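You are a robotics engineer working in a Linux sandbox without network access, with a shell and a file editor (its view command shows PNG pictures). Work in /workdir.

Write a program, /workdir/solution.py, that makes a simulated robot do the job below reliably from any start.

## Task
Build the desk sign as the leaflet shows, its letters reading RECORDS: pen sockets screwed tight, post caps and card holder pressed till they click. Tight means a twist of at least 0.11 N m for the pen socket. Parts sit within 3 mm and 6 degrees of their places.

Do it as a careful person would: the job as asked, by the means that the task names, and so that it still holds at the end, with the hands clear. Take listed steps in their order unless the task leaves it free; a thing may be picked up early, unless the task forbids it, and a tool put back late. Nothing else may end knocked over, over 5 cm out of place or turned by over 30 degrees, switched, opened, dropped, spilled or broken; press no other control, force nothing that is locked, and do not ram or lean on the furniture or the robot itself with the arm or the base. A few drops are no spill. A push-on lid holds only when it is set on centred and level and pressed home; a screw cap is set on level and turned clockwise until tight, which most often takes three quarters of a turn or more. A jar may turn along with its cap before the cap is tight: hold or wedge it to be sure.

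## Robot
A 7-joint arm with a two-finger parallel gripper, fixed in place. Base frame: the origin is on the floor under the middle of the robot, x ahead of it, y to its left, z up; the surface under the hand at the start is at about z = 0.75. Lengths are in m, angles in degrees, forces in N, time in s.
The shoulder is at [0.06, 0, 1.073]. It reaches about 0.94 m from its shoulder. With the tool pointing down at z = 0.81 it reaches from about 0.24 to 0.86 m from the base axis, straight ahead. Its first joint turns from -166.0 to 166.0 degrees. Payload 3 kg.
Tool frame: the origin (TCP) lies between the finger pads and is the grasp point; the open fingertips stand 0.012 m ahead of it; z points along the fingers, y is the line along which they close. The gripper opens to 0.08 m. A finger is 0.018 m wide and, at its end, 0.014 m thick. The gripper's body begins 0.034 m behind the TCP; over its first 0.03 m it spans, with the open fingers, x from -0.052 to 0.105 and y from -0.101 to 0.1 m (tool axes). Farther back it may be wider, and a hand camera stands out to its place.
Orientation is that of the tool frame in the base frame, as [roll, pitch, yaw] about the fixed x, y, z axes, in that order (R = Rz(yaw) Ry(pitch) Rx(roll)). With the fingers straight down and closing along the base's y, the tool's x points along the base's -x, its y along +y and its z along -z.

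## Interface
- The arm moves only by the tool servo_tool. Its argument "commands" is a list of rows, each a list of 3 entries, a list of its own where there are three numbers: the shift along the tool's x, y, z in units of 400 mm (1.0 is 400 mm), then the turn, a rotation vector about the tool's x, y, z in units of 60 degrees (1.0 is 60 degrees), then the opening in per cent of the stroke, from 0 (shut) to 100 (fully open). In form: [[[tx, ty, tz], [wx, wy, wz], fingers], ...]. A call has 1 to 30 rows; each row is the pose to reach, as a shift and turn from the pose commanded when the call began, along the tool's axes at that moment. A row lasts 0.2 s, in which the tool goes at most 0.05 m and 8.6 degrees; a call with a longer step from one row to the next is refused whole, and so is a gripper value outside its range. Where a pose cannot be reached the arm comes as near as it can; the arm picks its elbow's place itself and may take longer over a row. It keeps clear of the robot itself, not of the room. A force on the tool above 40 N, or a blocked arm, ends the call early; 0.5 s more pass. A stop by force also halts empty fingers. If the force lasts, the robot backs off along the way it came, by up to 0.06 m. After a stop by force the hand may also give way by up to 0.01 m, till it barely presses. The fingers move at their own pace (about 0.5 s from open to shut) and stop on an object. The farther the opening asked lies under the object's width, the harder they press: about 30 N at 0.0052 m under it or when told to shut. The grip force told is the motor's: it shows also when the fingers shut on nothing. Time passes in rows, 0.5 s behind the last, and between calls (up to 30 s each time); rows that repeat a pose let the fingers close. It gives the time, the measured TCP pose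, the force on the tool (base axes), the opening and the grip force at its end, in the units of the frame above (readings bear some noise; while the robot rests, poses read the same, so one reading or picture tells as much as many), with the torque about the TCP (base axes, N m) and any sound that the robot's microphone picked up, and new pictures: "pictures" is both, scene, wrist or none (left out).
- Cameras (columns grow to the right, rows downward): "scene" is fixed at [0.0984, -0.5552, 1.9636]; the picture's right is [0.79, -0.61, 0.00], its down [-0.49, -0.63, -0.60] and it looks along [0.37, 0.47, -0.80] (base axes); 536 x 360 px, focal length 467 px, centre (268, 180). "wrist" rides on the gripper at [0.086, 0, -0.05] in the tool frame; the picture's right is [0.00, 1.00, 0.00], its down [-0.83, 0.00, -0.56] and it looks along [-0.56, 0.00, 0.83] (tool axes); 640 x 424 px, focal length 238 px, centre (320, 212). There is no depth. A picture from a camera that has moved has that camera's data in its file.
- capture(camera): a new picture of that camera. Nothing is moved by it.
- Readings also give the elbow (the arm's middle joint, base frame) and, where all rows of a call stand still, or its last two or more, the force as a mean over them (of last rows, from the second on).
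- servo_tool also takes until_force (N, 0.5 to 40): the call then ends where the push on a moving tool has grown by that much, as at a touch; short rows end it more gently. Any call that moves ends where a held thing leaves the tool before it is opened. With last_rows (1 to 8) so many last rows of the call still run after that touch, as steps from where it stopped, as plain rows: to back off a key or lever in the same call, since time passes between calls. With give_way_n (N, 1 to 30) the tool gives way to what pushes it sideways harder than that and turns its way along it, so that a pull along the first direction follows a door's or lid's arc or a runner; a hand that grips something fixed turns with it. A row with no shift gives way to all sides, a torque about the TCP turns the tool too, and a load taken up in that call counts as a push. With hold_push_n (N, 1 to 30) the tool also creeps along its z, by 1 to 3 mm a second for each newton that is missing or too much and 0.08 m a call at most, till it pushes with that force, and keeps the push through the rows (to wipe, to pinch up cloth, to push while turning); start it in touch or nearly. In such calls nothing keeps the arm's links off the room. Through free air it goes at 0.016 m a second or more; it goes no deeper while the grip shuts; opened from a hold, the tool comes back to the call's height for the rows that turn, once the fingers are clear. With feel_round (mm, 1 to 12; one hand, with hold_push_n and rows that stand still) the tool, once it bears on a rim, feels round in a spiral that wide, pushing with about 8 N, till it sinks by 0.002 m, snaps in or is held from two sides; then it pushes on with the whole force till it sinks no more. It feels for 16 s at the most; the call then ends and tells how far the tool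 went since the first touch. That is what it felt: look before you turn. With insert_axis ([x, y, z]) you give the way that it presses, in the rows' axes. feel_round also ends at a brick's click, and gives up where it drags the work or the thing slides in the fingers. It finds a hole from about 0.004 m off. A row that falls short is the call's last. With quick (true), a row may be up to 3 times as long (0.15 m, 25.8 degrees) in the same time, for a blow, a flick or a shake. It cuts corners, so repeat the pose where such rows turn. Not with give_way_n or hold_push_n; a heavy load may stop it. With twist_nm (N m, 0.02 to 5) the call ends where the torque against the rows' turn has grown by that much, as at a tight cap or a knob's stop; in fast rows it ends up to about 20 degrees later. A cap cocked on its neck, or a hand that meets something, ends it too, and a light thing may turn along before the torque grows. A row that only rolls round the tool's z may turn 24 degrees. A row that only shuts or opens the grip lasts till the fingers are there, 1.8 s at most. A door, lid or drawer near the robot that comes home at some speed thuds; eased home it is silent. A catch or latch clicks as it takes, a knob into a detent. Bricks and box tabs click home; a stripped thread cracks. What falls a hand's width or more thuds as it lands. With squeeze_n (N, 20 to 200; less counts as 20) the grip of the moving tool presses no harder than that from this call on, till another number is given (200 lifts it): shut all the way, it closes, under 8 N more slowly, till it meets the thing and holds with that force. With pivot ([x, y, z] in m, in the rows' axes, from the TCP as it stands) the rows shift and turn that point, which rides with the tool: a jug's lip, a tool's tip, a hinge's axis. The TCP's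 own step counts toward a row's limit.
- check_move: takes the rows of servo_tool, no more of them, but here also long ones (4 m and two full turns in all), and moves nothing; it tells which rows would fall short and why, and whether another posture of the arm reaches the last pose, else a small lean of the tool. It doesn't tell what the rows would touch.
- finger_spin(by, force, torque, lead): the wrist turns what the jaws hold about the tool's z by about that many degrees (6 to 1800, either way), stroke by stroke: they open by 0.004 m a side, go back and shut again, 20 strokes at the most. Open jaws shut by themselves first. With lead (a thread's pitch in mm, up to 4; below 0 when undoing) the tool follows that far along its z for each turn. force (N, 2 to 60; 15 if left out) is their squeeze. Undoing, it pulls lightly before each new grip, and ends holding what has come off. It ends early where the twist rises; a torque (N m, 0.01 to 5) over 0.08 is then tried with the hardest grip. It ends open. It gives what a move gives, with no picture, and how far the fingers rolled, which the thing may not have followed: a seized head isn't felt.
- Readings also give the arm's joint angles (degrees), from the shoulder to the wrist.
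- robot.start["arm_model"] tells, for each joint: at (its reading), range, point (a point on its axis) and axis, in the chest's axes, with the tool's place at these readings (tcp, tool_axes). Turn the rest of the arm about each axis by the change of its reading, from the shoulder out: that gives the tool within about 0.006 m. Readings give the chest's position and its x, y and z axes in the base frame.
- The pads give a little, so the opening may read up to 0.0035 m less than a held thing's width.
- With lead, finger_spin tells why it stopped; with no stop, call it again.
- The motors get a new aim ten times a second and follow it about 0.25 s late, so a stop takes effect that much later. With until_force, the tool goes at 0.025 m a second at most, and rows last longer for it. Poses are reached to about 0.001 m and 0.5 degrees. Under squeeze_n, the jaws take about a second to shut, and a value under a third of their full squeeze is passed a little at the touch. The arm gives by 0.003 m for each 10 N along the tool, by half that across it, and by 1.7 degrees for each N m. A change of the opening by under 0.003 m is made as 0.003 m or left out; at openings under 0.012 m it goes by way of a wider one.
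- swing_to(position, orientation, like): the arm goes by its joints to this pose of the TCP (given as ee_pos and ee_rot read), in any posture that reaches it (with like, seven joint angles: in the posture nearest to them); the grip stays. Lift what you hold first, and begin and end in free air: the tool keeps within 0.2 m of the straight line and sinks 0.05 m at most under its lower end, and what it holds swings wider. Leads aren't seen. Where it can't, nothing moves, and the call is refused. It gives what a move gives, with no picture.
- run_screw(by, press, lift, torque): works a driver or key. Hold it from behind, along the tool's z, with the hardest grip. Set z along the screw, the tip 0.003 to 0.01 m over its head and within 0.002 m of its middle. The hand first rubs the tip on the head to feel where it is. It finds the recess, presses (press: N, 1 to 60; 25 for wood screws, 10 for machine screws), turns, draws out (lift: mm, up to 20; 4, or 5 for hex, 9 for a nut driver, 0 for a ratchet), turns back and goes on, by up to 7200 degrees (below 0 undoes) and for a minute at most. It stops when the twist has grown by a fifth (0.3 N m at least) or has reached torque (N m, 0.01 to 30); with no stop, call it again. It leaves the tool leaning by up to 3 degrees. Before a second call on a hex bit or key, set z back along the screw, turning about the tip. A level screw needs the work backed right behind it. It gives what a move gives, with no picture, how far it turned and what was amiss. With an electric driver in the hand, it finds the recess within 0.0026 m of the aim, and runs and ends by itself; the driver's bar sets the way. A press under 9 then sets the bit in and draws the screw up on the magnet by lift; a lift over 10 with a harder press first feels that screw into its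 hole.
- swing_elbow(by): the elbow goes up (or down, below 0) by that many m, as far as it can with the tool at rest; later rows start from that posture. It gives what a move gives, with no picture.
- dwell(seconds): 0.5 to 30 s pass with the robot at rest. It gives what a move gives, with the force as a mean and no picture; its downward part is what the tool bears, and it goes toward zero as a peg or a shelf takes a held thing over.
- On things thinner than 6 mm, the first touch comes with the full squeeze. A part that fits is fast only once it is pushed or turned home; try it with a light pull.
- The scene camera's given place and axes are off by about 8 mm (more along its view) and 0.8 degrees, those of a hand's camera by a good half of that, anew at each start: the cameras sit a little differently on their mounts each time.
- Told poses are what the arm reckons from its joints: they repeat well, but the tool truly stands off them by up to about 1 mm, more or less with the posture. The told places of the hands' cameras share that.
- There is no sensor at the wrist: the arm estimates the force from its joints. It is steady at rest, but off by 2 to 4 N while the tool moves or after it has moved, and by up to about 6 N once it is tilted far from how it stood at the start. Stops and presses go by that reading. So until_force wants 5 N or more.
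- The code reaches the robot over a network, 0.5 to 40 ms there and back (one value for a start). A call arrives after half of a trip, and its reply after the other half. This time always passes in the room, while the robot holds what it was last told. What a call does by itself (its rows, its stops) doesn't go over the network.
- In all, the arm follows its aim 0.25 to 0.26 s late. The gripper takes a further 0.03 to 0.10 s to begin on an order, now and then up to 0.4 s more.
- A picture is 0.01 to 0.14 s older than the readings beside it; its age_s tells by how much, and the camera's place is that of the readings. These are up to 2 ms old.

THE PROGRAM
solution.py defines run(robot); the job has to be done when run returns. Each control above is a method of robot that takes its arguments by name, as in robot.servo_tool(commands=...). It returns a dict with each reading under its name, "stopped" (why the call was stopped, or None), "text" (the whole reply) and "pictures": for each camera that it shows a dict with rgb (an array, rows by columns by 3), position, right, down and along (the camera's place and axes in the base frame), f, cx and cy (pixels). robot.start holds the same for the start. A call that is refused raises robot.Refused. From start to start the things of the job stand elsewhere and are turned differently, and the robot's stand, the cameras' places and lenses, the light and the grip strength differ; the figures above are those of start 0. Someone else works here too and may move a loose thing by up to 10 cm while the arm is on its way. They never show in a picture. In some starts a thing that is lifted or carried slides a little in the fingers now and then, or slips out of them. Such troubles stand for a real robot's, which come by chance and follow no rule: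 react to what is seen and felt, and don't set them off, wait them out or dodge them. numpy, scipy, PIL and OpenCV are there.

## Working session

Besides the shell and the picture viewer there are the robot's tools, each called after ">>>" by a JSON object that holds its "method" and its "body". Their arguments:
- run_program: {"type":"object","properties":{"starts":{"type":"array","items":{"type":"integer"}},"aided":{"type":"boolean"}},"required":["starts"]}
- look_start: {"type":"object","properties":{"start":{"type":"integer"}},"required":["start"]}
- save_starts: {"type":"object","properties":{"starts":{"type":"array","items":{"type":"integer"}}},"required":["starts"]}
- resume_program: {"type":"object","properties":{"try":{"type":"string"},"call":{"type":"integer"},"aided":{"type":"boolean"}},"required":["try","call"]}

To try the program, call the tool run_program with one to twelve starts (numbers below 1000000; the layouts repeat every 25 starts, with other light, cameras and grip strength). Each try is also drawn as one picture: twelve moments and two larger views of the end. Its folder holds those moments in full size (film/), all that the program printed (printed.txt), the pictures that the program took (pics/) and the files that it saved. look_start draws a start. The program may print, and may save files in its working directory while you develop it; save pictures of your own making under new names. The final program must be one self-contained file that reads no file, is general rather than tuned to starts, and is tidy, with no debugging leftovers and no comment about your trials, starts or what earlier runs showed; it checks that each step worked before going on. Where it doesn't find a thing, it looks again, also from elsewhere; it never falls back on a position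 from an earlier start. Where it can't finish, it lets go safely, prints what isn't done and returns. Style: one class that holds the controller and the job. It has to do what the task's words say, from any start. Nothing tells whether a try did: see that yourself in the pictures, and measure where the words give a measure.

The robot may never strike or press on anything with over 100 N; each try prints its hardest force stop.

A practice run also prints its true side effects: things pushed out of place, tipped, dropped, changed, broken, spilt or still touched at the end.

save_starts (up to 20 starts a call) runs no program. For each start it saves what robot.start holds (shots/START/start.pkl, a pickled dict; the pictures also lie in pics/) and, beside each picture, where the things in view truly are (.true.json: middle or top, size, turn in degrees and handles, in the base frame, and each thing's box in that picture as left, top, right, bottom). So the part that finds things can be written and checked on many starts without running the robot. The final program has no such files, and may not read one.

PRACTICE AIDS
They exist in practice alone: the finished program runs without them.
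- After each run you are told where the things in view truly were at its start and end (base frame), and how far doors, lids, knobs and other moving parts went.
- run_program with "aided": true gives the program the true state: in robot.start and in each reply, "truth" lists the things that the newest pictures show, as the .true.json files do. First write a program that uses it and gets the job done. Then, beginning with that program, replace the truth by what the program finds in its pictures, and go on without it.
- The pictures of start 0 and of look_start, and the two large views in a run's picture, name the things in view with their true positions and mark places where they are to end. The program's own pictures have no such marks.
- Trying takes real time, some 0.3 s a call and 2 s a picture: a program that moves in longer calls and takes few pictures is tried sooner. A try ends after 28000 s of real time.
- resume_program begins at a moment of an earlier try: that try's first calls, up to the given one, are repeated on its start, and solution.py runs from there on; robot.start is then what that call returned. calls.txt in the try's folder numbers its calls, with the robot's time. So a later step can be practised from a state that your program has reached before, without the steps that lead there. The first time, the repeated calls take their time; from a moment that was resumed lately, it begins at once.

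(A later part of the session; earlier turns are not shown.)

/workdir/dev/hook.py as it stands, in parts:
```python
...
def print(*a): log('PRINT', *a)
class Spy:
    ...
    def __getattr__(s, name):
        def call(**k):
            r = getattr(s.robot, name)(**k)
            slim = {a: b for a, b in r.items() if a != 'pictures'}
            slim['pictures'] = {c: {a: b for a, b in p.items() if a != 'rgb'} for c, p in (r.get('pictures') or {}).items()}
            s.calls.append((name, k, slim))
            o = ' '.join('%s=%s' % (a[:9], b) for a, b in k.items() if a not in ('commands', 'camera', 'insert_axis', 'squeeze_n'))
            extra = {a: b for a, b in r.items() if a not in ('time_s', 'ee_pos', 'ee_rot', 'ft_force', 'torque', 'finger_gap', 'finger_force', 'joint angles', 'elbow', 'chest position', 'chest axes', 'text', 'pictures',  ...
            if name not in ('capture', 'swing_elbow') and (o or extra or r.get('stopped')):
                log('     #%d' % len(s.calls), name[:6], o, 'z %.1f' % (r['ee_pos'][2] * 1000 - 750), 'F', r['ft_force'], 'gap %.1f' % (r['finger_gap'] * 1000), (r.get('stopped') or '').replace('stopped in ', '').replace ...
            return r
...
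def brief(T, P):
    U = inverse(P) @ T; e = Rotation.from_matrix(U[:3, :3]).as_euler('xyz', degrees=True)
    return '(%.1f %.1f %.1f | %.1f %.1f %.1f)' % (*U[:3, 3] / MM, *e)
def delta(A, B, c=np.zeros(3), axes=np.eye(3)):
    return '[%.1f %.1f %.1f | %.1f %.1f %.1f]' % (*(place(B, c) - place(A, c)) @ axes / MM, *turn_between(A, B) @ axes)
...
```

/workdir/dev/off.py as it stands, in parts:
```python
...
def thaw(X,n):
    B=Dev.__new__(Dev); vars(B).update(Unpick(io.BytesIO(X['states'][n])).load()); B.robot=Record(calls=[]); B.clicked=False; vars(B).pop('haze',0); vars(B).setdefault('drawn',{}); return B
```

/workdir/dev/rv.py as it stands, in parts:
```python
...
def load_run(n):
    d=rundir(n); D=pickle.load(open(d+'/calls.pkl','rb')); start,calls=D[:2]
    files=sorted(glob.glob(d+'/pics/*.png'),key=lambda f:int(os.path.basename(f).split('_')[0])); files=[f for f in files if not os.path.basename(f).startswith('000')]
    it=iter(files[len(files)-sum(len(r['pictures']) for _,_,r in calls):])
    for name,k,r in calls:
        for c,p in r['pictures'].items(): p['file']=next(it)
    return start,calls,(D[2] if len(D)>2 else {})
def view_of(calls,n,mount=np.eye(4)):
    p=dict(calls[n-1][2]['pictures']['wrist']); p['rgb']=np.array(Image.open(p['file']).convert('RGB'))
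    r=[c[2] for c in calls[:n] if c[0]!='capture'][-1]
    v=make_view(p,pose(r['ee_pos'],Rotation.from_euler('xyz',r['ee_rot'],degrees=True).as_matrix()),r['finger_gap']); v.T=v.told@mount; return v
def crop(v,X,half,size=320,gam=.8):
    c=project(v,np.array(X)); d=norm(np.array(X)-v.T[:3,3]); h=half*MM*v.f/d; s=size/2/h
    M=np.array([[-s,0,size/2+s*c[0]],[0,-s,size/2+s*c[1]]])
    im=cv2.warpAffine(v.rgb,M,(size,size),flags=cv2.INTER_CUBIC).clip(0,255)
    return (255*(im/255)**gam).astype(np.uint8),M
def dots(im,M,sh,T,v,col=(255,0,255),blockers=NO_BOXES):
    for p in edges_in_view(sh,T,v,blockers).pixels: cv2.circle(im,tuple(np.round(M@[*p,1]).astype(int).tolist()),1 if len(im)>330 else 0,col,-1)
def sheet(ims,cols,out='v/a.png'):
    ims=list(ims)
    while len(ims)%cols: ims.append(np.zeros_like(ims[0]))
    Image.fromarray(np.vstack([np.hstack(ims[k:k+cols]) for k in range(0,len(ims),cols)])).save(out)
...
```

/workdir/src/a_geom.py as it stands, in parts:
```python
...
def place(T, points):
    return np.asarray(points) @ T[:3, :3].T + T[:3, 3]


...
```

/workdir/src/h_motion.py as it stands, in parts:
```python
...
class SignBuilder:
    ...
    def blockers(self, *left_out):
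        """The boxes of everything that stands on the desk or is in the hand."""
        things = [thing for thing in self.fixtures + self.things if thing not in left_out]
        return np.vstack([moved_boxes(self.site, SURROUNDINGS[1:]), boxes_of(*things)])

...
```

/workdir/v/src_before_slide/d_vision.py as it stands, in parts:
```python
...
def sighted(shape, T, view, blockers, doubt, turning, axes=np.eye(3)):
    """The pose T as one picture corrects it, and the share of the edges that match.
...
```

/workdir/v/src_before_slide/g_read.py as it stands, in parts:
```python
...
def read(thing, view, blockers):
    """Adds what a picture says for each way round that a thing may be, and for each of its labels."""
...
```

View /workdir/runs/022_start0/film.png

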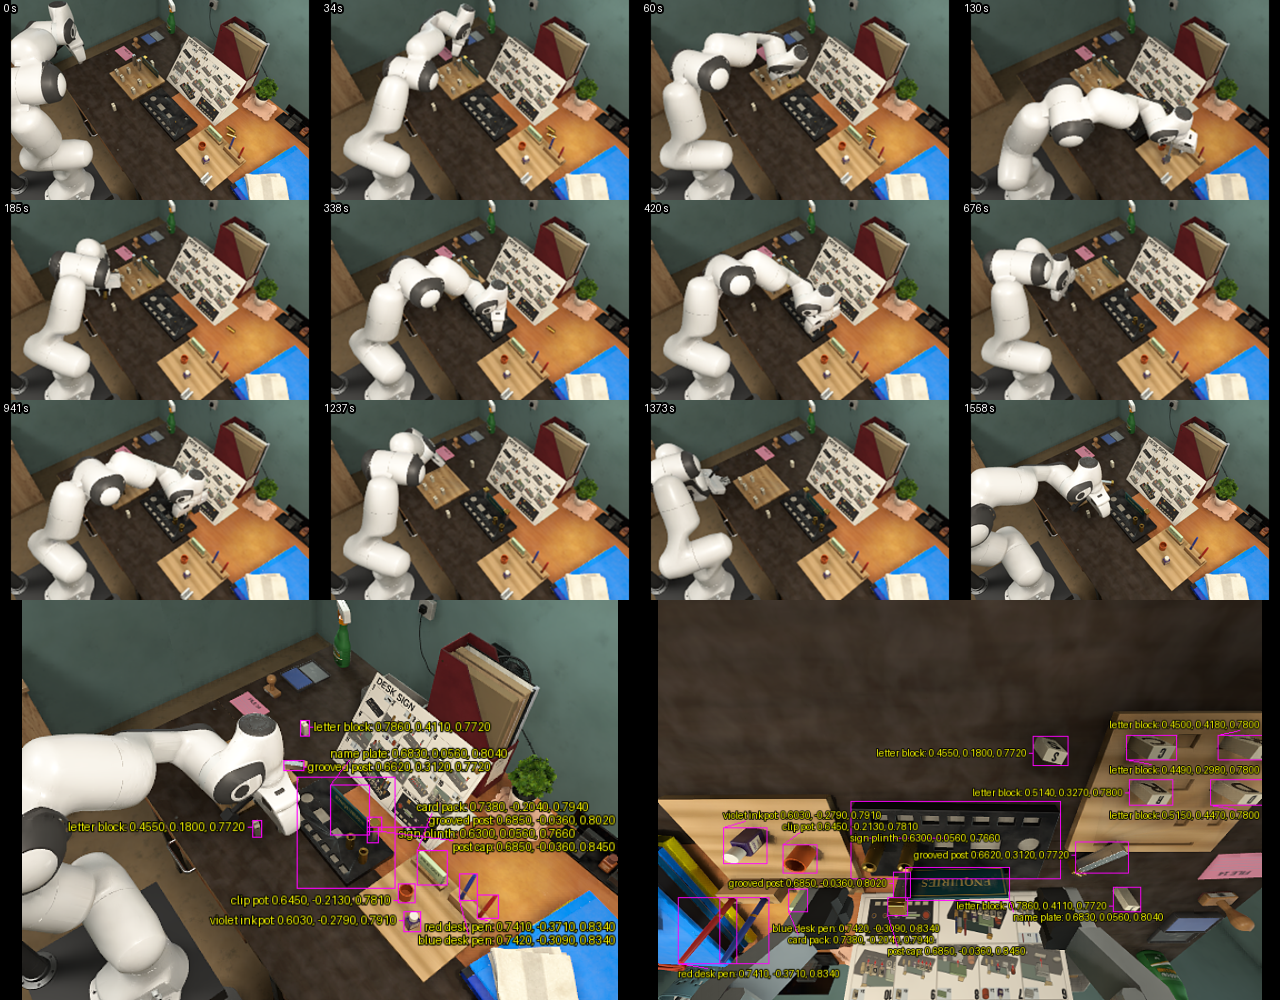

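```bash
cd /workdir; sed -n 77,235p runs/022_start0/log.txt | cut -c1-190
```

```text
STEP #193 2 post  
  TAKE #193 post   (-367.3 59.6 6.7 | 0.2 -0.6 3.5) tool (-368.0 59.3 67.7 | -179.8 -0.6 3.5) open 24 cost 0.1 home cpu 40
   refit #196 post 0.64 (-367.8 62.8 6.7 | 0.2 -0.6 -1.4) [-0.5 3.3 -0.0 | -0.0 0.0 -4.9] [ 2.  -0.1]
     #198 servo_ until_for=9 z 67.4 F [-0.8, 1.1, -1.4] gap 32.2  
   refit #199 post 0.70 (-367.5 62.9 6.7 | 0.2 -0.6 -2.7) [0.3 0.1 0.0 | -0.0 0.0 -1.3] [ 3.8 -0.1]
  OVER #202
   hold #205 0.86 [0.7 -0.7 0.1 | -0.3 0.1 0.0]
   follow #205 plinth 0.64 [-2.7 1.2 -0.0 | -0.0 -0.0 -0.2]
   seat [-0.6 -0.2 0.0 | 0.0 -0.0 -0.0]
   hold #207 0.90 [-0.4 -0.1 -1.6 | 0.0 -0.2 0.1]
   follow #207 plinth 0.68 [-0.2 0.1 -0.0 | 0.0 -0.0 -0.0]
   seat [-0.2 -0.1 -0.0 | -0.0 -0.0 -0.0]
     #210 servo_ until_for=7 z 68.4 F [-1.2, 0.0, 5.3] gap 18.0  
   inserted #210 [0.3 0.4 -0.0 | 0.2 -0.2 -0.3]
   follow #214 plinth 0.71 [0.2 -0.2 0.0 | -0.0 0.0 -0.1]
   refit #214 post 0.90 (-86.2 57.2 8.0 | -0.0 -0.0 -3.3) [0.1 0.2 -0.0 | -0.0 0.0 -1.3] [ 7.1 -0.1]
   misfit 0.22
STEP #214 3 post  
   refit #216 post 0.88 (-423.6 61.1 96.0 | -180.0 -0.0 179.8) [-3.2 0.3 -0.0 | 0.0 0.0 -3.4] [0.5 0. ]
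  TAKE #216 post   (-423.6 61.1 8.0 | -0.0 0.0 -0.2) tool (-423.6 61.1 69.0 | 180.0 0.0 -0.2) open 24 cost 0.4 home cpu 41
   refit #219 post 0.72 (-422.1 63.1 8.0 | -0.0 0.0 -1.0) [1.5 2.0 -0.0 | -0.0 0.0 -0.8] [1.9 0. ]
     #221 servo_ until_for=9 z 69.3 F [-0.4, -0.3, 1.1] gap 32.2  
   refit #222 post 0.89 (-423.0 63.3 8.0 | -0.0 0.0 -0.8) [-0.9 0.2 -0.0 | -0.0 0.0 0.2] [3. 0.]
  OVER #224
   hold #228 0.60 [12.9 -0.2 -14.6 | 0.7 -3.4 -0.1]
   follow #228 plinth 0.57 [1.4 -2.7 -0.0 | 0.0 0.0 0.1]
   seat [-0.0 -0.2 -0.0 | -0.0 0.0 -0.0]
   hold #232 0.53 [-0.0 -0.3 -0.8 | -0.1 0.0 0.0]
   follow #232 plinth 0.57 [0.0 -0.1 -0.0 | 0.0 -0.0 0.0]
   seat [-0.0 -0.0 -0.0 | -0.0 0.0 0.0]
     #234 servo_  z 78.3 F [-0.6, 1.0, 1.2] gap 18.0 row 2: the force on the tool passed its limit at 55 N (the readings are from after the stop) {'stops so far': '1, the hardest at 55 N'}
     #235 servo_ until_for=7 z 78.3 F [-0.9, 1.1, 0.4] gap 18.0 row 4: touch {'stops so far': '1, the hardest at 55 N'}
     #236 servo_ hold_push=10 feel_roun=2.5 z 78.3 F [-0.3, 1.4, 4.5] gap 18.0  {'the tool went since the first touch': [0.0012, 0.0001, 0.0001], 'stops so far': '1, the hardest at 55 N'}
     #237 servo_ until_for=7 z 78.3 F [0.1, -1.1, 0.5] gap 18.0 row 3: touch {'stops so far': '1, the hardest at 55 N'}
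     #238 servo_  z 81.8 F [0.6, -0.7, -1.8] gap 18.0  {'stops so far': '1, the hardest at 55 N'}
  OVER #238
     #239 servo_  z 83.0 F [0.0, 0.3, -2.4] gap 18.0  {'stops so far': '1, the hardest at 55 N'}
   hold #240 0.51 [0.5 0.1 2.3 | -0.4 -0.6 -0.0]
   follow #240 plinth 0.55 [-0.1 0.0 -0.0 | 0.0 0.0 0.0]
   seat [-0.1 -0.5 -0.0 | -0.0 0.0 -0.0]
     #241 servo_  z 78.3 F [-0.2, 1.2, -1.4] gap 18.0 row 2: the force on the tool passed its limit at 40 N (the readings are from after the stop) {'stops so far': '2, the hardest at 55 N'}
     #242 servo_  z 78.3 F [-1.5, 0.9, 7.2] gap 18.0  {'stops so far': '2, the hardest at 55 N'}
     #243 servo_ until_for=7 z 78.2 F [-1.2, 1.9, 1.5] gap 18.0 row 5: touch {'stops so far': '2, the hardest at 55 N'}
     #244 servo_ hold_push=10 feel_roun=4 z 78.3 F [-1.5, 1.7, 4.6] gap 18.0  {'the tool went since the first touch': [-0.0001, -0.0006, 0.0], 'stops so far': '2, the hardest at 55 N'}
     #245 servo_ until_for=7 z 78.3 F [-0.9, 0.3, 0.5] gap 18.0 row 4: touch {'stops so far': '2, the hardest at 55 N'}
     #246 servo_  z 83.7 F [-0.6, 1.5, 0.7] gap 18.0  {'stops so far': '2, the hardest at 55 N'}
  OVER #246
     #247 servo_  z 84.7 F [-0.8, -0.5, 0.6] gap 18.0  {'stops so far': '2, the hardest at 55 N'}
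   hold #248 0.48 [0.0 0.2 0.7 | -0.2 -0.0 0.0]
   follow #248 plinth 0.57 [-0.1 0.0 -0.0 | 0.0 -0.0 0.0]
   seat [0.1 -0.2 0.0 | 0.0 -0.0 -0.0]
     #249 servo_  z 78.3 F [-0.3, 1.0, 7.6] gap 18.0  {'stops so far': '2, the hardest at 55 N'}
     #250 servo_  z 78.3 F [-2.4, 1.6, 13.2] gap 18.0  {'stops so far': '2, the hardest at 55 N'}
     #251 servo_ until_for=7 z 78.3 F [-0.1, 0.6, 1.5] gap 18.0 row 3: touch {'stops so far': '2, the hardest at 55 N'}
     #252 servo_ hold_push=10 feel_roun=5 z 78.2 F [-0.7, 3.3, 6.5] gap 18.0  {'the tool went since the first touch': [0.0048, -0.0029, 0.0], 'stops so far': '2, the hardest at 55 N'}
     #253 servo_ until_for=7 z 78.2 F [-0.3, 0.9, 1.0] gap 18.0 row 4: touch {'stops so far': '2, the hardest at 55 N'}
     #254 servo_  z 84.2 F [-0.4, 1.0, -1.8] gap 18.0  {'stops so far': '2, the hardest at 55 N'}
PRINT the post does not go in
     #255 servo_  z 94.7 F [0.1, -0.2, -2.6] gap 18.0  {'stops so far': '2, the hardest at 55 N'}
     #256 servo_  z 138.1 F [-0.8, 0.2, -1.1] gap 18.0  {'stops so far': '2, the hardest at 55 N'}
     #257 servo_  z 67.3 F [-1.7, -0.9, 0.1] gap 18.0  {'stops so far': '2, the hardest at 55 N'}
   hold #258 0.20 [0.3 -0.6 -0.1 | -0.0 -0.1 -0.0]
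     #259 servo_  z 54.5 F [-0.1, 0.3, 0.6] gap 18.0 row 2: the force on the tool passed its limit at 52 N (the readings are from after the stop) {'stops so far': '3, the hardest at 55 N'}
     #260 servo_ until_for=6 z 54.1 F [-0.1, 0.2, 1.9] gap 18.0 row 5: touch {'stops so far': '3, the hardest at 55 N'}
     #261 servo_  z 54.1 F [0.1, 0.4, 1.3] gap 26.1  {'stops so far': '3, the hardest at 55 N'}
     #262 servo_  z 125.3 F [0.7, 1.3, -0.8] gap 26.1  {'stops so far': '3, the hardest at 55 N'}
   refit #263 post 0.58 (-306.8 -216.4 0.0 | 0.0 0.0 -150.7) [12.3 3.3 0.0 | 0.0 -0.0 -0.9] [0.2 0. ]
STEP #263 3 post  
     #264 servo_  z 125.6 F [1.1, 0.6, 0.0] gap 79.8  {'stops so far': '3, the hardest at 55 N'}
     #265 servo_  z 123.7 F [1.1, 0.7, -0.8] gap 79.8  {'stops so far': '3, the hardest at 55 N'}
   refit #266 post 0.92 (-306.7 -215.7 0.0 | 0.0 0.0 -150.5) [0.2 0.6 -0.0 | -0.0 0.0 0.1] [0.7 0. ]
  TAKE #266 post   (-306.7 -215.7 0.0 | 0.0 0.0 -150.5) tool (-306.7 -215.7 61.0 | 180.0 -0.0 29.5) open 24 cost 0.1 home cpu 42
     #267 servo_  z 123.4 F [-0.6, 0.2, 0.6] gap 31.9  {'stops so far': '3, the hardest at 55 N'}
     #268 servo_  z 123.8 F [0.0, 1.1, -0.8] gap 31.9  {'stops so far': '3, the hardest at 55 N'}
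     #269 servo_  z 116.0 F [0.3, 1.6, 0.2] gap 31.9  {'stops so far': '3, the hardest at 55 N'}
   refit #270 post 0.75 (-308.3 -212.8 -0.0 | 0.0 0.0 -151.0) [-1.6 2.9 -0.0 | -0.0 -0.0 -0.5] [ 1.  -0.5]
     #271 servo_  z 106.1 F [0.0, 1.4, 0.5] gap 31.9  {'stops so far': '3, the hardest at 55 N'}
     #272 servo_ until_for=9 z 61.0 F [0.8, -1.2, 0.4] gap 31.9  {'stops so far': '3, the hardest at 55 N'}
   refit #273 post 0.91 (-309.5 -213.1 -0.0 | 0.0 -0.0 -150.0) [-1.2 -0.3 -0.0 | -0.0 -0.0 1.0] [ 1.  -0.5]
     #274 servo_  z 61.2 F [-1.0, 0.4, 1.0] gap 31.9  {'stops so far': '3, the hardest at 55 N'}
     #275 servo_  z 61.2 F [-1.1, 0.1, 0.6] gap 18.0  {'stops so far': '3, the hardest at 55 N'}
     #276 servo_  z 74.5 F [1.5, 0.5, -1.0] gap 18.0  {'stops so far': '3, the hardest at 55 N'}
  OVER #276
     #277 servo_  z 159.7 F [0.1, -0.3, -1.7] gap 18.0  {'stops so far': '3, the hardest at 55 N'}
     #278 servo_  z 99.0 F [-0.3, 0.1, -1.4] gap 18.0  {'stops so far': '3, the hardest at 55 N'}
   hold #279 0.89 [0.6 -0.7 0.0 | -0.1 0.3 0.0]
   follow #279 plinth 0.50 [-0.9 4.3 0.0 | -0.0 0.0 -0.1]
   seat [0.4 -0.2 -0.0 | -0.0 -0.0 -0.0]
     #280 servo_  z 99.6 F [-1.1, 0.5, -2.3] gap 18.0  {'stops so far': '3, the hardest at 55 N'}
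   hold #281 0.90 [0.1 -0.1 -0.0 | -0.0 0.3 0.0]
   follow #281 plinth 0.51 [-0.2 -0.3 0.0 | -0.0 0.0 0.0]
   seat [0.3 -0.0 -0.0 | -0.0 0.0 -0.0]
     #282 servo_  z 89.1 F [-1.0, -1.1, -1.4] gap 18.0  {'stops so far': '3, the hardest at 55 N'}
     #283 servo_  z 89.0 F [-0.4, -1.1, -0.7] gap 18.0  {'stops so far': '3, the hardest at 55 N'}
     #284 servo_ until_for=7 z 69.0 F [1.0, 0.5, 4.9] gap 18.0  {'stops so far': '3, the hardest at 55 N'}
   inserted #284 [0.3 -0.1 -0.2 | -0.1 -0.0 0.1]
     #285 servo_  z 69.7 F [0.3, -0.2, 0.5] gap 18.0  {'stops so far': '3, the hardest at 55 N'}
     #286 servo_  z 69.8 F [0.2, -0.1, 1.1] gap 26.1  {'stops so far': '3, the hardest at 55 N'}
     #287 servo_  z 126.7 F [-2.2, 0.5, 0.3] gap 26.1  {'stops so far': '3, the hardest at 55 N'}
   follow #288 plinth 0.61 [0.2 -0.1 -0.0 | -0.0 0.0 -0.0]
   refit #288 post 0.91 (93.7 51.9 8.0 | 0.0 -0.0 176.9) [0.8 -0.1 0.0 | -0.0 0.0 -1.1] [ 1.6 -0.5]
   misfit 0.27
STEP #288 4 name plate  
  TAKE #288 name plate None (-326.1 111.3 8.0 | -0.0 0.0 -0.2) tool (-305.1 111.3 42.0 | 180.0 0.0 -0.2) open 11 cost 0.3 home cpu 43
     #289 servo_  z 127.7 F [-0.3, 0.2, 0.2] gap 19.1  {'stops so far': '3, the hardest at 55 N'}
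     #290 servo_  z 95.9 F [-0.2, 2.1, -0.4] gap 19.1  {'stops so far': '3, the hardest at 55 N'}
   refit #291 name plate 0.71 (-327.9 115.8 8.0 | -0.0 0.0 -0.3) [-1.8 4.5 -0.0 | -0.0 -0.0 -0.1] [0. 0.]
     #292 servo_  z 85.6 F [-0.2, 1.0, -0.4] gap 19.1  {'stops so far': '3, the hardest at 55 N'}
     #293 servo_ until_for=9 z 42.2 F [0.9, 0.0, 0.5] gap 19.1  {'stops so far': '3, the hardest at 55 N'}
   refit #294 name plate 0.59 (-328.1 115.4 8.0 | -0.0 0.0 -0.1) [-0.2 -0.4 0.0 | -0.0 0.0 0.2] [0. 0.]
     #295 servo_  z 42.4 F [0.7, 0.0, 0.2] gap 4.9  {'stops so far': '3, the hardest at 55 N'}
     #296 servo_  z 62.5 F [1.5, 0.5, -0.4] gap 4.9  {'stops so far': '3, the hardest at 55 N'}
  OVER #296
     #297 servo_  z 142.9 F [0.4, 2.2, -2.1] gap 4.9  {'stops so far': '3, the hardest at 55 N'}
     #298 servo_  z 144.8 F [0.2, 2.0, -1.5] gap 4.9  {'stops so far': '3, the hardest at 55 N'}
   hold #299 0.61 [0.3 -0.5 -0.5 | 0.3 -0.2 0.4]
   follow #299 plinth 0.67 [-0.2 -0.6 0.0 | -0.0 -0.0 0.0]
   refit #299 post 0.90 (-86.2 57.7 8.0 | -0.0 0.0 -2.0) [0.0 0.0 0.0 | 0.0 0.0 0.0] [ 7.1 -0.1]
   refit #299 post 0.80 (92.7 51.5 8.0 | 0.0 -0.0 178.1) [0.1 0.0 -0.0 | -0.0 0.0 0.1] [ 2.3 -0.5]
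   seat [0.0 0.0 -0.0 | 0.0 0.0 0.0]
     #300 servo_  z 134.0 F [-0.2, 1.5, 0.0] gap 4.9  {'stops so far': '3, the hardest at 55 N'}
     #301 servo_  z 134.0 F [-0.4, 1.1, -0.5] gap 4.9  {'stops so far': '3, the hardest at 55 N'}
     #302 servo_ until_for=7 z 89.0 F [1.7, 1.1, -0.8] gap 4.9  {'stops so far': '3, the hardest at 55 N'}
     #303 servo_ until_for=7 z 58.5 F [0.8, -0.3, 0.9] gap 4.9 row 22: touch {'stops so far': '3, the hardest at 55 N'}
   inserted #303 [-0.2 -0.0 0.6 | 0.3 0.2 0.2]
     #304 servo_  z 58.4 F [1.1, -0.4, 0.5] gap 11.9  {'stops so far': '3, the hardest at 55 N'}
     #305 servo_  z 115.0 F [-0.1, -0.4, -0.4] gap 11.9  {'stops so far': '3, the hardest at 55 N'}
   follow #306 plinth 0.64 [-0.0 0.1 0.0 | -0.0 -0.0 0.1]
   refit #306 name plate 0.85 (0.8 54.8 24.0 | -0.0 0.0 -1.8) [-2.4 0.2 -0.0 | -0.0 0.0 0.2] [0. 0.]
   misfit 0.80
STEP #306 5 post cap  
     #307 servo_  z 114.9 F [0.1, 1.3, -0.4] gap 80.0  {'stops so far': '3, the hardest at 55 N'}
     #308 servo_  z 100.8 F [-1.3, 1.6, -1.0] gap 80.0  {'stops so far': '3, the hardest at 55 N'}
   refit #309 post cap 0.72 (-220.0 29.6 14.0 | 0.0 0.0 165.5) [0.5 2.9 -0.0 | 0.0 -0.0 -1.3] [ 0.  -0.8]
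  TAKE #309 post cap   (-220.0 29.6 14.0 | 0.0 0.0 165.5) tool (-220.0 29.6 29.0 | 180.0 0.0 75.5) open 31 cost 1.0 home cpu 43
     #310 servo_  z 99.7 F [-0.6, 0.1, 0.4] gap 32.8  {'stops so far': '3, the hardest at 55 N'}
     #311 servo_  z 56.3 F [-0.4, 0.8, 0.5] gap 32.8  {'stops so far': '3, the hardest at 55 N'}
   refit #312 post cap 0.67 (-220.4 29.1 14.0 | 0.0 0.0 166.7) [-0.4 -0.5 0.0 | 0.0 -0.0 1.2] [ 0.  -1.4]
     #313 servo_  z 46.3 F [-0.6, 1.4, 0.9] gap 32.8  {'stops so far': '3, the hardest at 55 N'}
     #314 servo_ until_for=9 z 28.8 F [-0.2, 0.2, 0.6] gap 32.8  {'stops so far': '3, the hardest at 55 N'}
   refit #315 post cap 0.78 (-220.9 29.0 14.0 | 0.0 0.0 165.1) [-0.5 -0.0 -0.0 | -0.0 0.0 -1.6] [ 0.  -1.7]
     #316 servo_  z 28.8 F [-2.2, 0.7, 0.4] gap 32.8  {'stops so far': '3, the hardest at 55 N'}
     #317 servo_  z 28.8 F [-2.1, 0.8, 0.3] gap 25.5  {'stops so far': '3, the hardest at 55 N'}
     #318 servo_  z 40.8 F [-0.8, -0.8, -0.6] gap 25.5  {'stops so far': '3, the hardest at 55 N'}
  OVER #318
     #319 servo_  z 125.5 F [-1.2, 0.5, -1.9] gap 25.5  {'stops so far': '3, the hardest at 55 N'}
   hold #320 0.53 [1.2 -1.4 -0.2 | -0.2 0.4 0.4]
   follow #320 plinth 0.68 [-0.2 -0.4 0.0 | -0.0 0.0 0.1]
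   refit #320 post 0.78 (-86.1 57.4 8.0 | -0.0 0.0 -3.8) [0.4 0.2 0.0 | -0.0 -0.0 -1.9] [ 8.1 -0.1]
   seat [0.4 0.2 0.0 | 0.0 0.0 0.0]
     #321 servo_  z 114.8 F [0.3, 1.2, 0.6] gap 25.5  {'stops so far': '3, the hardest at 55 N'}
     #322 servo_  z 114.5 F [-0.5, 0.5, 0.1] gap 25.5  {'stops so far': '3, the hardest at 55 N'}
     #323 servo_ until_for=7 z 103.7 F [-1.2, 0.7, 5.6] gap 25.5  {'stops so far': '3, the hardest at 55 N'}
   inserted #323 [-0.5 0.7 1.1 | -0.0 0.2 0.1]
     #324 servo_ hold_push=30 z 97.2 F [-6.7, 0.3, 29.1] gap 25.8  {'heard': 'snap', 'stops so far': '3, the hardest at 55 N'}
     #325 servo_  z 97.2 F [-1.2, 1.4, 5.5] gap 25.8  {'stops so far': '3, the hardest at 55 N'}
     #326 servo_  z 97.2 F [-0.8, 0.6, -0.1] gap 33.6  {'stops so far': '3, the hardest at 55 N'}
     #327 servo_  z 123.7 F [0.3, 0.2, -1.0] gap 33.6  {'stops so far': '3, the hardest at 55 N'}
STEP #327 6 post cap  
```

```bash
cd /workdir; sed -i "s/('joints allow', 'stopped in', 'mean force')/('joints allow', 'stopped in', 'mean force', 'stops so')/" dev/hook.py; cat dev/rv.py; cat dev/off.py; python dev/rv.py 022_start0 full=1 222 228 232 258
```

```text
"""rv.py RUN [half=mm] N N ... : the pictures of those calls, cut round the fitted thing, with the fit drawn."""
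import sys,pickle,glob,os
for f in sorted(glob.glob('src/[a-g]_*.py')): exec(compile(open(f).read(),f,'exec'))
from PIL import Image
KIND={k.name:k for k in PARTS}
def rundir(n): 
    g=glob.glob(f'runs/{n}*' if '_' not in n else f'runs/{n}'); return g[0]
def load_run(n):
    d=rundir(n); D=pickle.load(open(d+'/calls.pkl','rb')); start,calls=D[:2]
    files=sorted(glob.glob(d+'/pics/*.png'),key=lambda f:int(os.path.basename(f).split('_')[0])); files=[f for f in files if not os.path.basename(f).startswith('000')]
    it=iter(files[len(files)-sum(len(r['pictures']) for _,_,r in calls):])
    for name,k,r in calls:
        for c,p in r['pictures'].items(): p['file']=next(it)
    return start,calls,(D[2] if len(D)>2 else {})
def view_of(calls,n,mount=np.eye(4)):
    p=dict(calls[n-1][2]['pictures']['wrist']); p['rgb']=np.array(Image.open(p['file']).convert('RGB'))
    r=[c[2] for c in calls[:n] if c[0]!='capture'][-1]
    v=make_view(p,pose(r['ee_pos'],Rotation.from_euler('xyz',r['ee_rot'],degrees=True).as_matrix()),r['finger_gap']); v.T=v.told@mount; return v
def crop(v,X,half,size=320,gam=.8):
    c=project(v,np.array(X)); d=norm(np.array(X)-v.T[:3,3]); h=half*MM*v.f/d; s=size/2/h
    M=np.array([[-s,0,size/2+s*c[0]],[0,-s,size/2+s*c[1]]])
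    im=cv2.warpAffine(v.rgb,M,(size,size),flags=cv2.INTER_CUBIC).clip(0,255)
    return (255*(im/255)**gam).astype(np.uint8),M
def dots(im,M,sh,T,v,col=(255,0,255),blockers=NO_BOXES):
    for p in edges_in_view(sh,T,v,blockers).pixels: cv2.circle(im,tuple(np.round(M@[*p,1]).astype(int).tolist()),1 if len(im)>330 else 0,col,-1)
def sheet(ims,cols,out='v/a.png'):
    ims=list(ims)
    while len(ims)%cols: ims.append(np.zeros_like(ims[0]))
    Image.fromarray(np.vstack([np.hstack(ims[k:k+cols]) for k in range(0,len(ims),cols)])).save(out)
if __name__=='__main__':
    start,calls,X=load_run(sys.argv[1]); a=sys.argv[2:]; o=dict(x.split('=') for x in a if '=' in x); ims=[]
    size=int(o.get('size',320))
    for n in [int(x) for x in a if '=' not in x]:
        v=view_of(calls,n,X.get('mount',np.eye(4))); tr=[t for t in X.get('trace',[]) if t[0]==n]
        if o.get('full'): im=np.ascontiguousarray(v.rgb[::-1,::-1]); M=np.array([[-1,0,639],[0,-1,423.]])
        else: im,M=crop(v,place(tr[0][2],KIND[tr[0][1]].centre) if tr and tr[0][1] in KIND else v.tool[:3,3],float(o.get('half',50)),size)
        for _,name,T in tr*int(o.get('dots',1)): dots(im,M,KIND.get(name,PLINTH),T,v,(255,0,255) if name in KIND else (0,255,0))
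        cv2.putText(im,str(n),(2,12),0,.45,(0,255,255)); ims.append(im)
    sheet(ims,min(len(ims),int(o.get('cols',2 if o.get('full') else 1280//size))))
"""exec this for offline work on a run: thaw(run, call) gives the builder's state."""
_n=__name__; __name__='x'
exec(open('dev/rv.py').read())
for _f in ['\n'.join(open(f).read() for f in sorted(glob.glob('src/[h-z]_*.py'))), open('dev/hook.py').read()]: exec(_f)
del print; __name__=_n
def thaw(X,n):
    B=Dev.__new__(Dev); vars(B).update(Unpick(io.BytesIO(X['states'][n])).load()); B.robot=Record(calls=[]); B.clicked=False; vars(B).pop('haze',0); vars(B).setdefault('drawn',{}); return B
```

View /workdir/v/a.png

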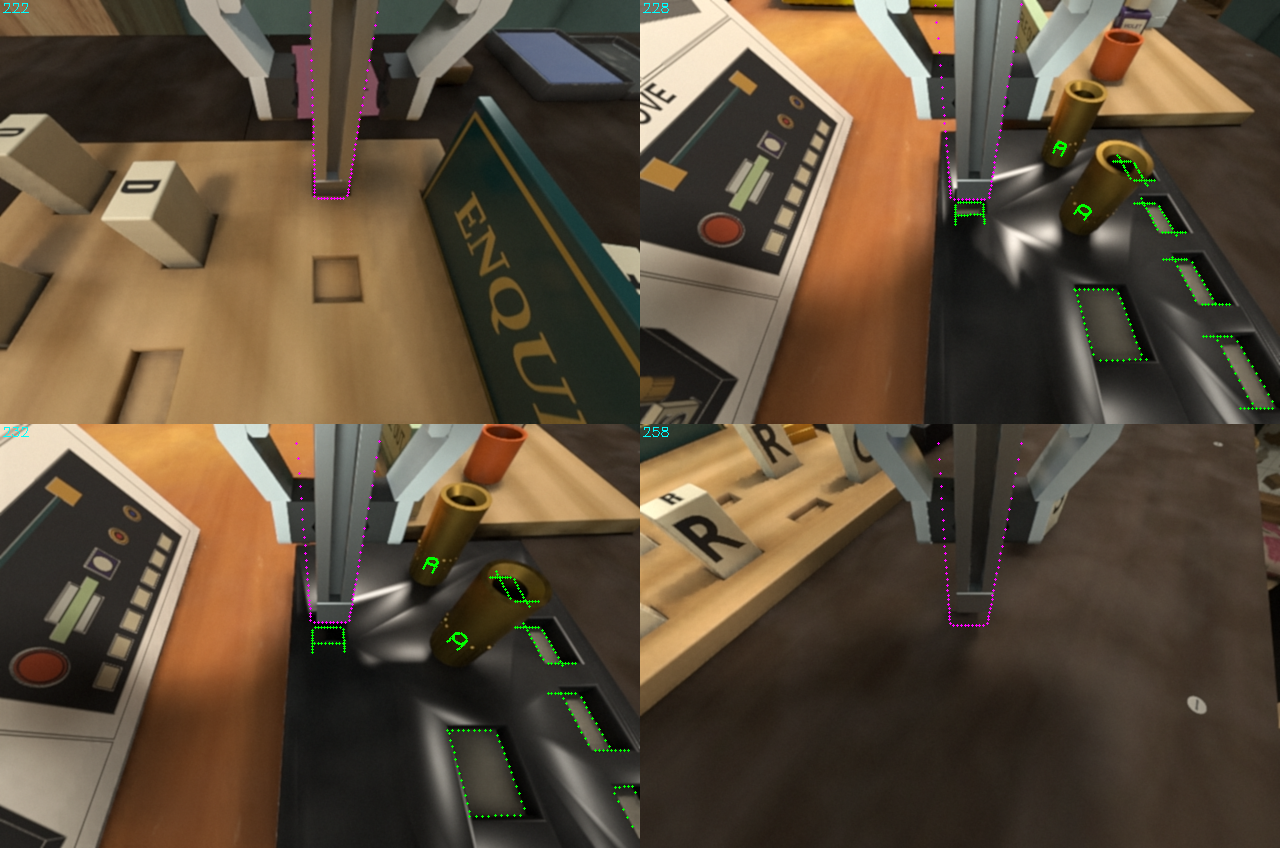

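```bash
cd /workdir; cat > dev/u1.py <<'EOF'
exec(open('dev/off.py').read())
start,calls,X=load_run('022_start0')
B=thaw(X,224); v=view_of(calls,228,X['mount']); B.tool=v.tool; t=B.held; t.T=v.tool@t.in_hand
print(brief(t.in_hand,np.eye(4)))
ims=[]
T,sc=sighted(t.kind,t.T,v,B.blockers(t),(1,.3,1.5),(.5,1.5,.5),v.tool[:3,:3]); print(sc,delta(t.T,T,t.kind.centre,v.tool[:3,:3]))
for U in (t.T,T):
    im,M=crop(v,place(U,[0,0,.035]),45,620); dots(im,M,t.kind,U,v); ims.append(im)
sheet(ims,2)
EOF
python dev/u1.py; grep -h "   hold" runs/018*/log.txt runs/022*/log.txt | awk '{gsub(/[\[\]|]/,""); if ($4*$4+$6*$6>9 || $8*$8>9 || $3<0.45) print}' | head -60
```

```text
(-1.0 0.0 60.4 | 180.0 -0.2 -0.0)
0.34292985304611084 [0.1 -0.4 -0.5 | 0.1 -0.1 0.0]
   hold #68 0.73 -1.6 -0.1 3.0  0.3 -8.0 -0.3
   hold #85 0.81 -2.7 0.0 8.5  -0.0 11.9 -0.0
   hold #183 0.71 -10.1 0.7 13.9  0.1 11.3 0.2
   hold #256 0.39 -0.4 0.9 -0.4  -1.4 -0.5 0.1
   hold #342 0.84 -4.2 0.1 1.1  -0.0 -0.1 -0.0
   hold #101 0.59 -3.1 -0.3 9.7  -0.2 11.6 -0.3
   hold #142 0.78 -2.4 -0.3 8.2  -0.1 12.4 -0.1
   hold #96 1.00 5.6 -0.0 0.3  0.3 10.5 0.5
   hold #116 0.21 0.0 -0.3 -0.5  -0.0 1.2 -0.0
   hold #163 1.00 5.5 -0.1 -0.0  0.4 9.6 0.5
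   hold #182 0.20 -0.0 -0.2 -0.5  -0.1 1.4 -0.0
   hold #228 0.60 12.9 -0.2 -14.6  0.7 -3.4 -0.1
   hold #258 0.20 0.3 -0.6 -0.1  -0.0 -0.1 -0.0
   hold #385 0.35 0.5 -1.3 -0.9  0.0 -2.1 -0.0
   hold #427 0.42 -0.1 -0.1 -0.8  0.0 -1.8 -0.0
   hold #435 0.37 -0.1 0.3 0.3  0.1 1.5 -0.1
   hold #443 0.37 -0.5 0.9 0.1  -0.1 -1.8 0.0
   hold #453 0.44 0.2 -0.1 0.8  -0.3 0.3 0.2
   hold #487 0.36 -0.2 -0.1 -1.1  -0.1 -2.0 0.1
   hold #495 0.29 0.2 -0.4 -0.2  -0.1 -0.0 0.1
   hold #503 0.27 -0.1 0.2 0.0  -0.1 0.6 0.1
   hold #513 0.44 1.4 -2.1 -0.2  -0.4 0.9 0.1
   hold #584 0.10 -0.1 -0.0 -0.2  0.1 0.2 -0.2
   hold #600 0.38 2.3 0.1 4.8  -0.3 15.1 0.3
   hold #628 0.30 0.8 -1.8 -0.7  0.2 0.6 -0.1
   hold #683 0.32 0.2 -0.3 -0.0  -0.7 -2.2 0.3
   hold #701 0.30 0.8 -1.3 -0.5  1.5 0.9 -0.4
   hold #717 0.23 0.6 -1.0 -0.6  0.8 0.1 -0.2
   hold #764 0.27 0.8 -1.5 -0.6  1.1 -0.6 -0.6
   hold #77 1.00 5.4 0.3 0.1  0.2 11.5 0.3
   hold #208 0.78 -2.4 0.3 5.8  0.1 2.5 -0.4
   hold #494 0.97 -2.9 0.0 1.2  -0.1 -0.3 0.1
   hold #264 0.87 0.1 1.1 -0.1  0.1 3.2 -0.1
```

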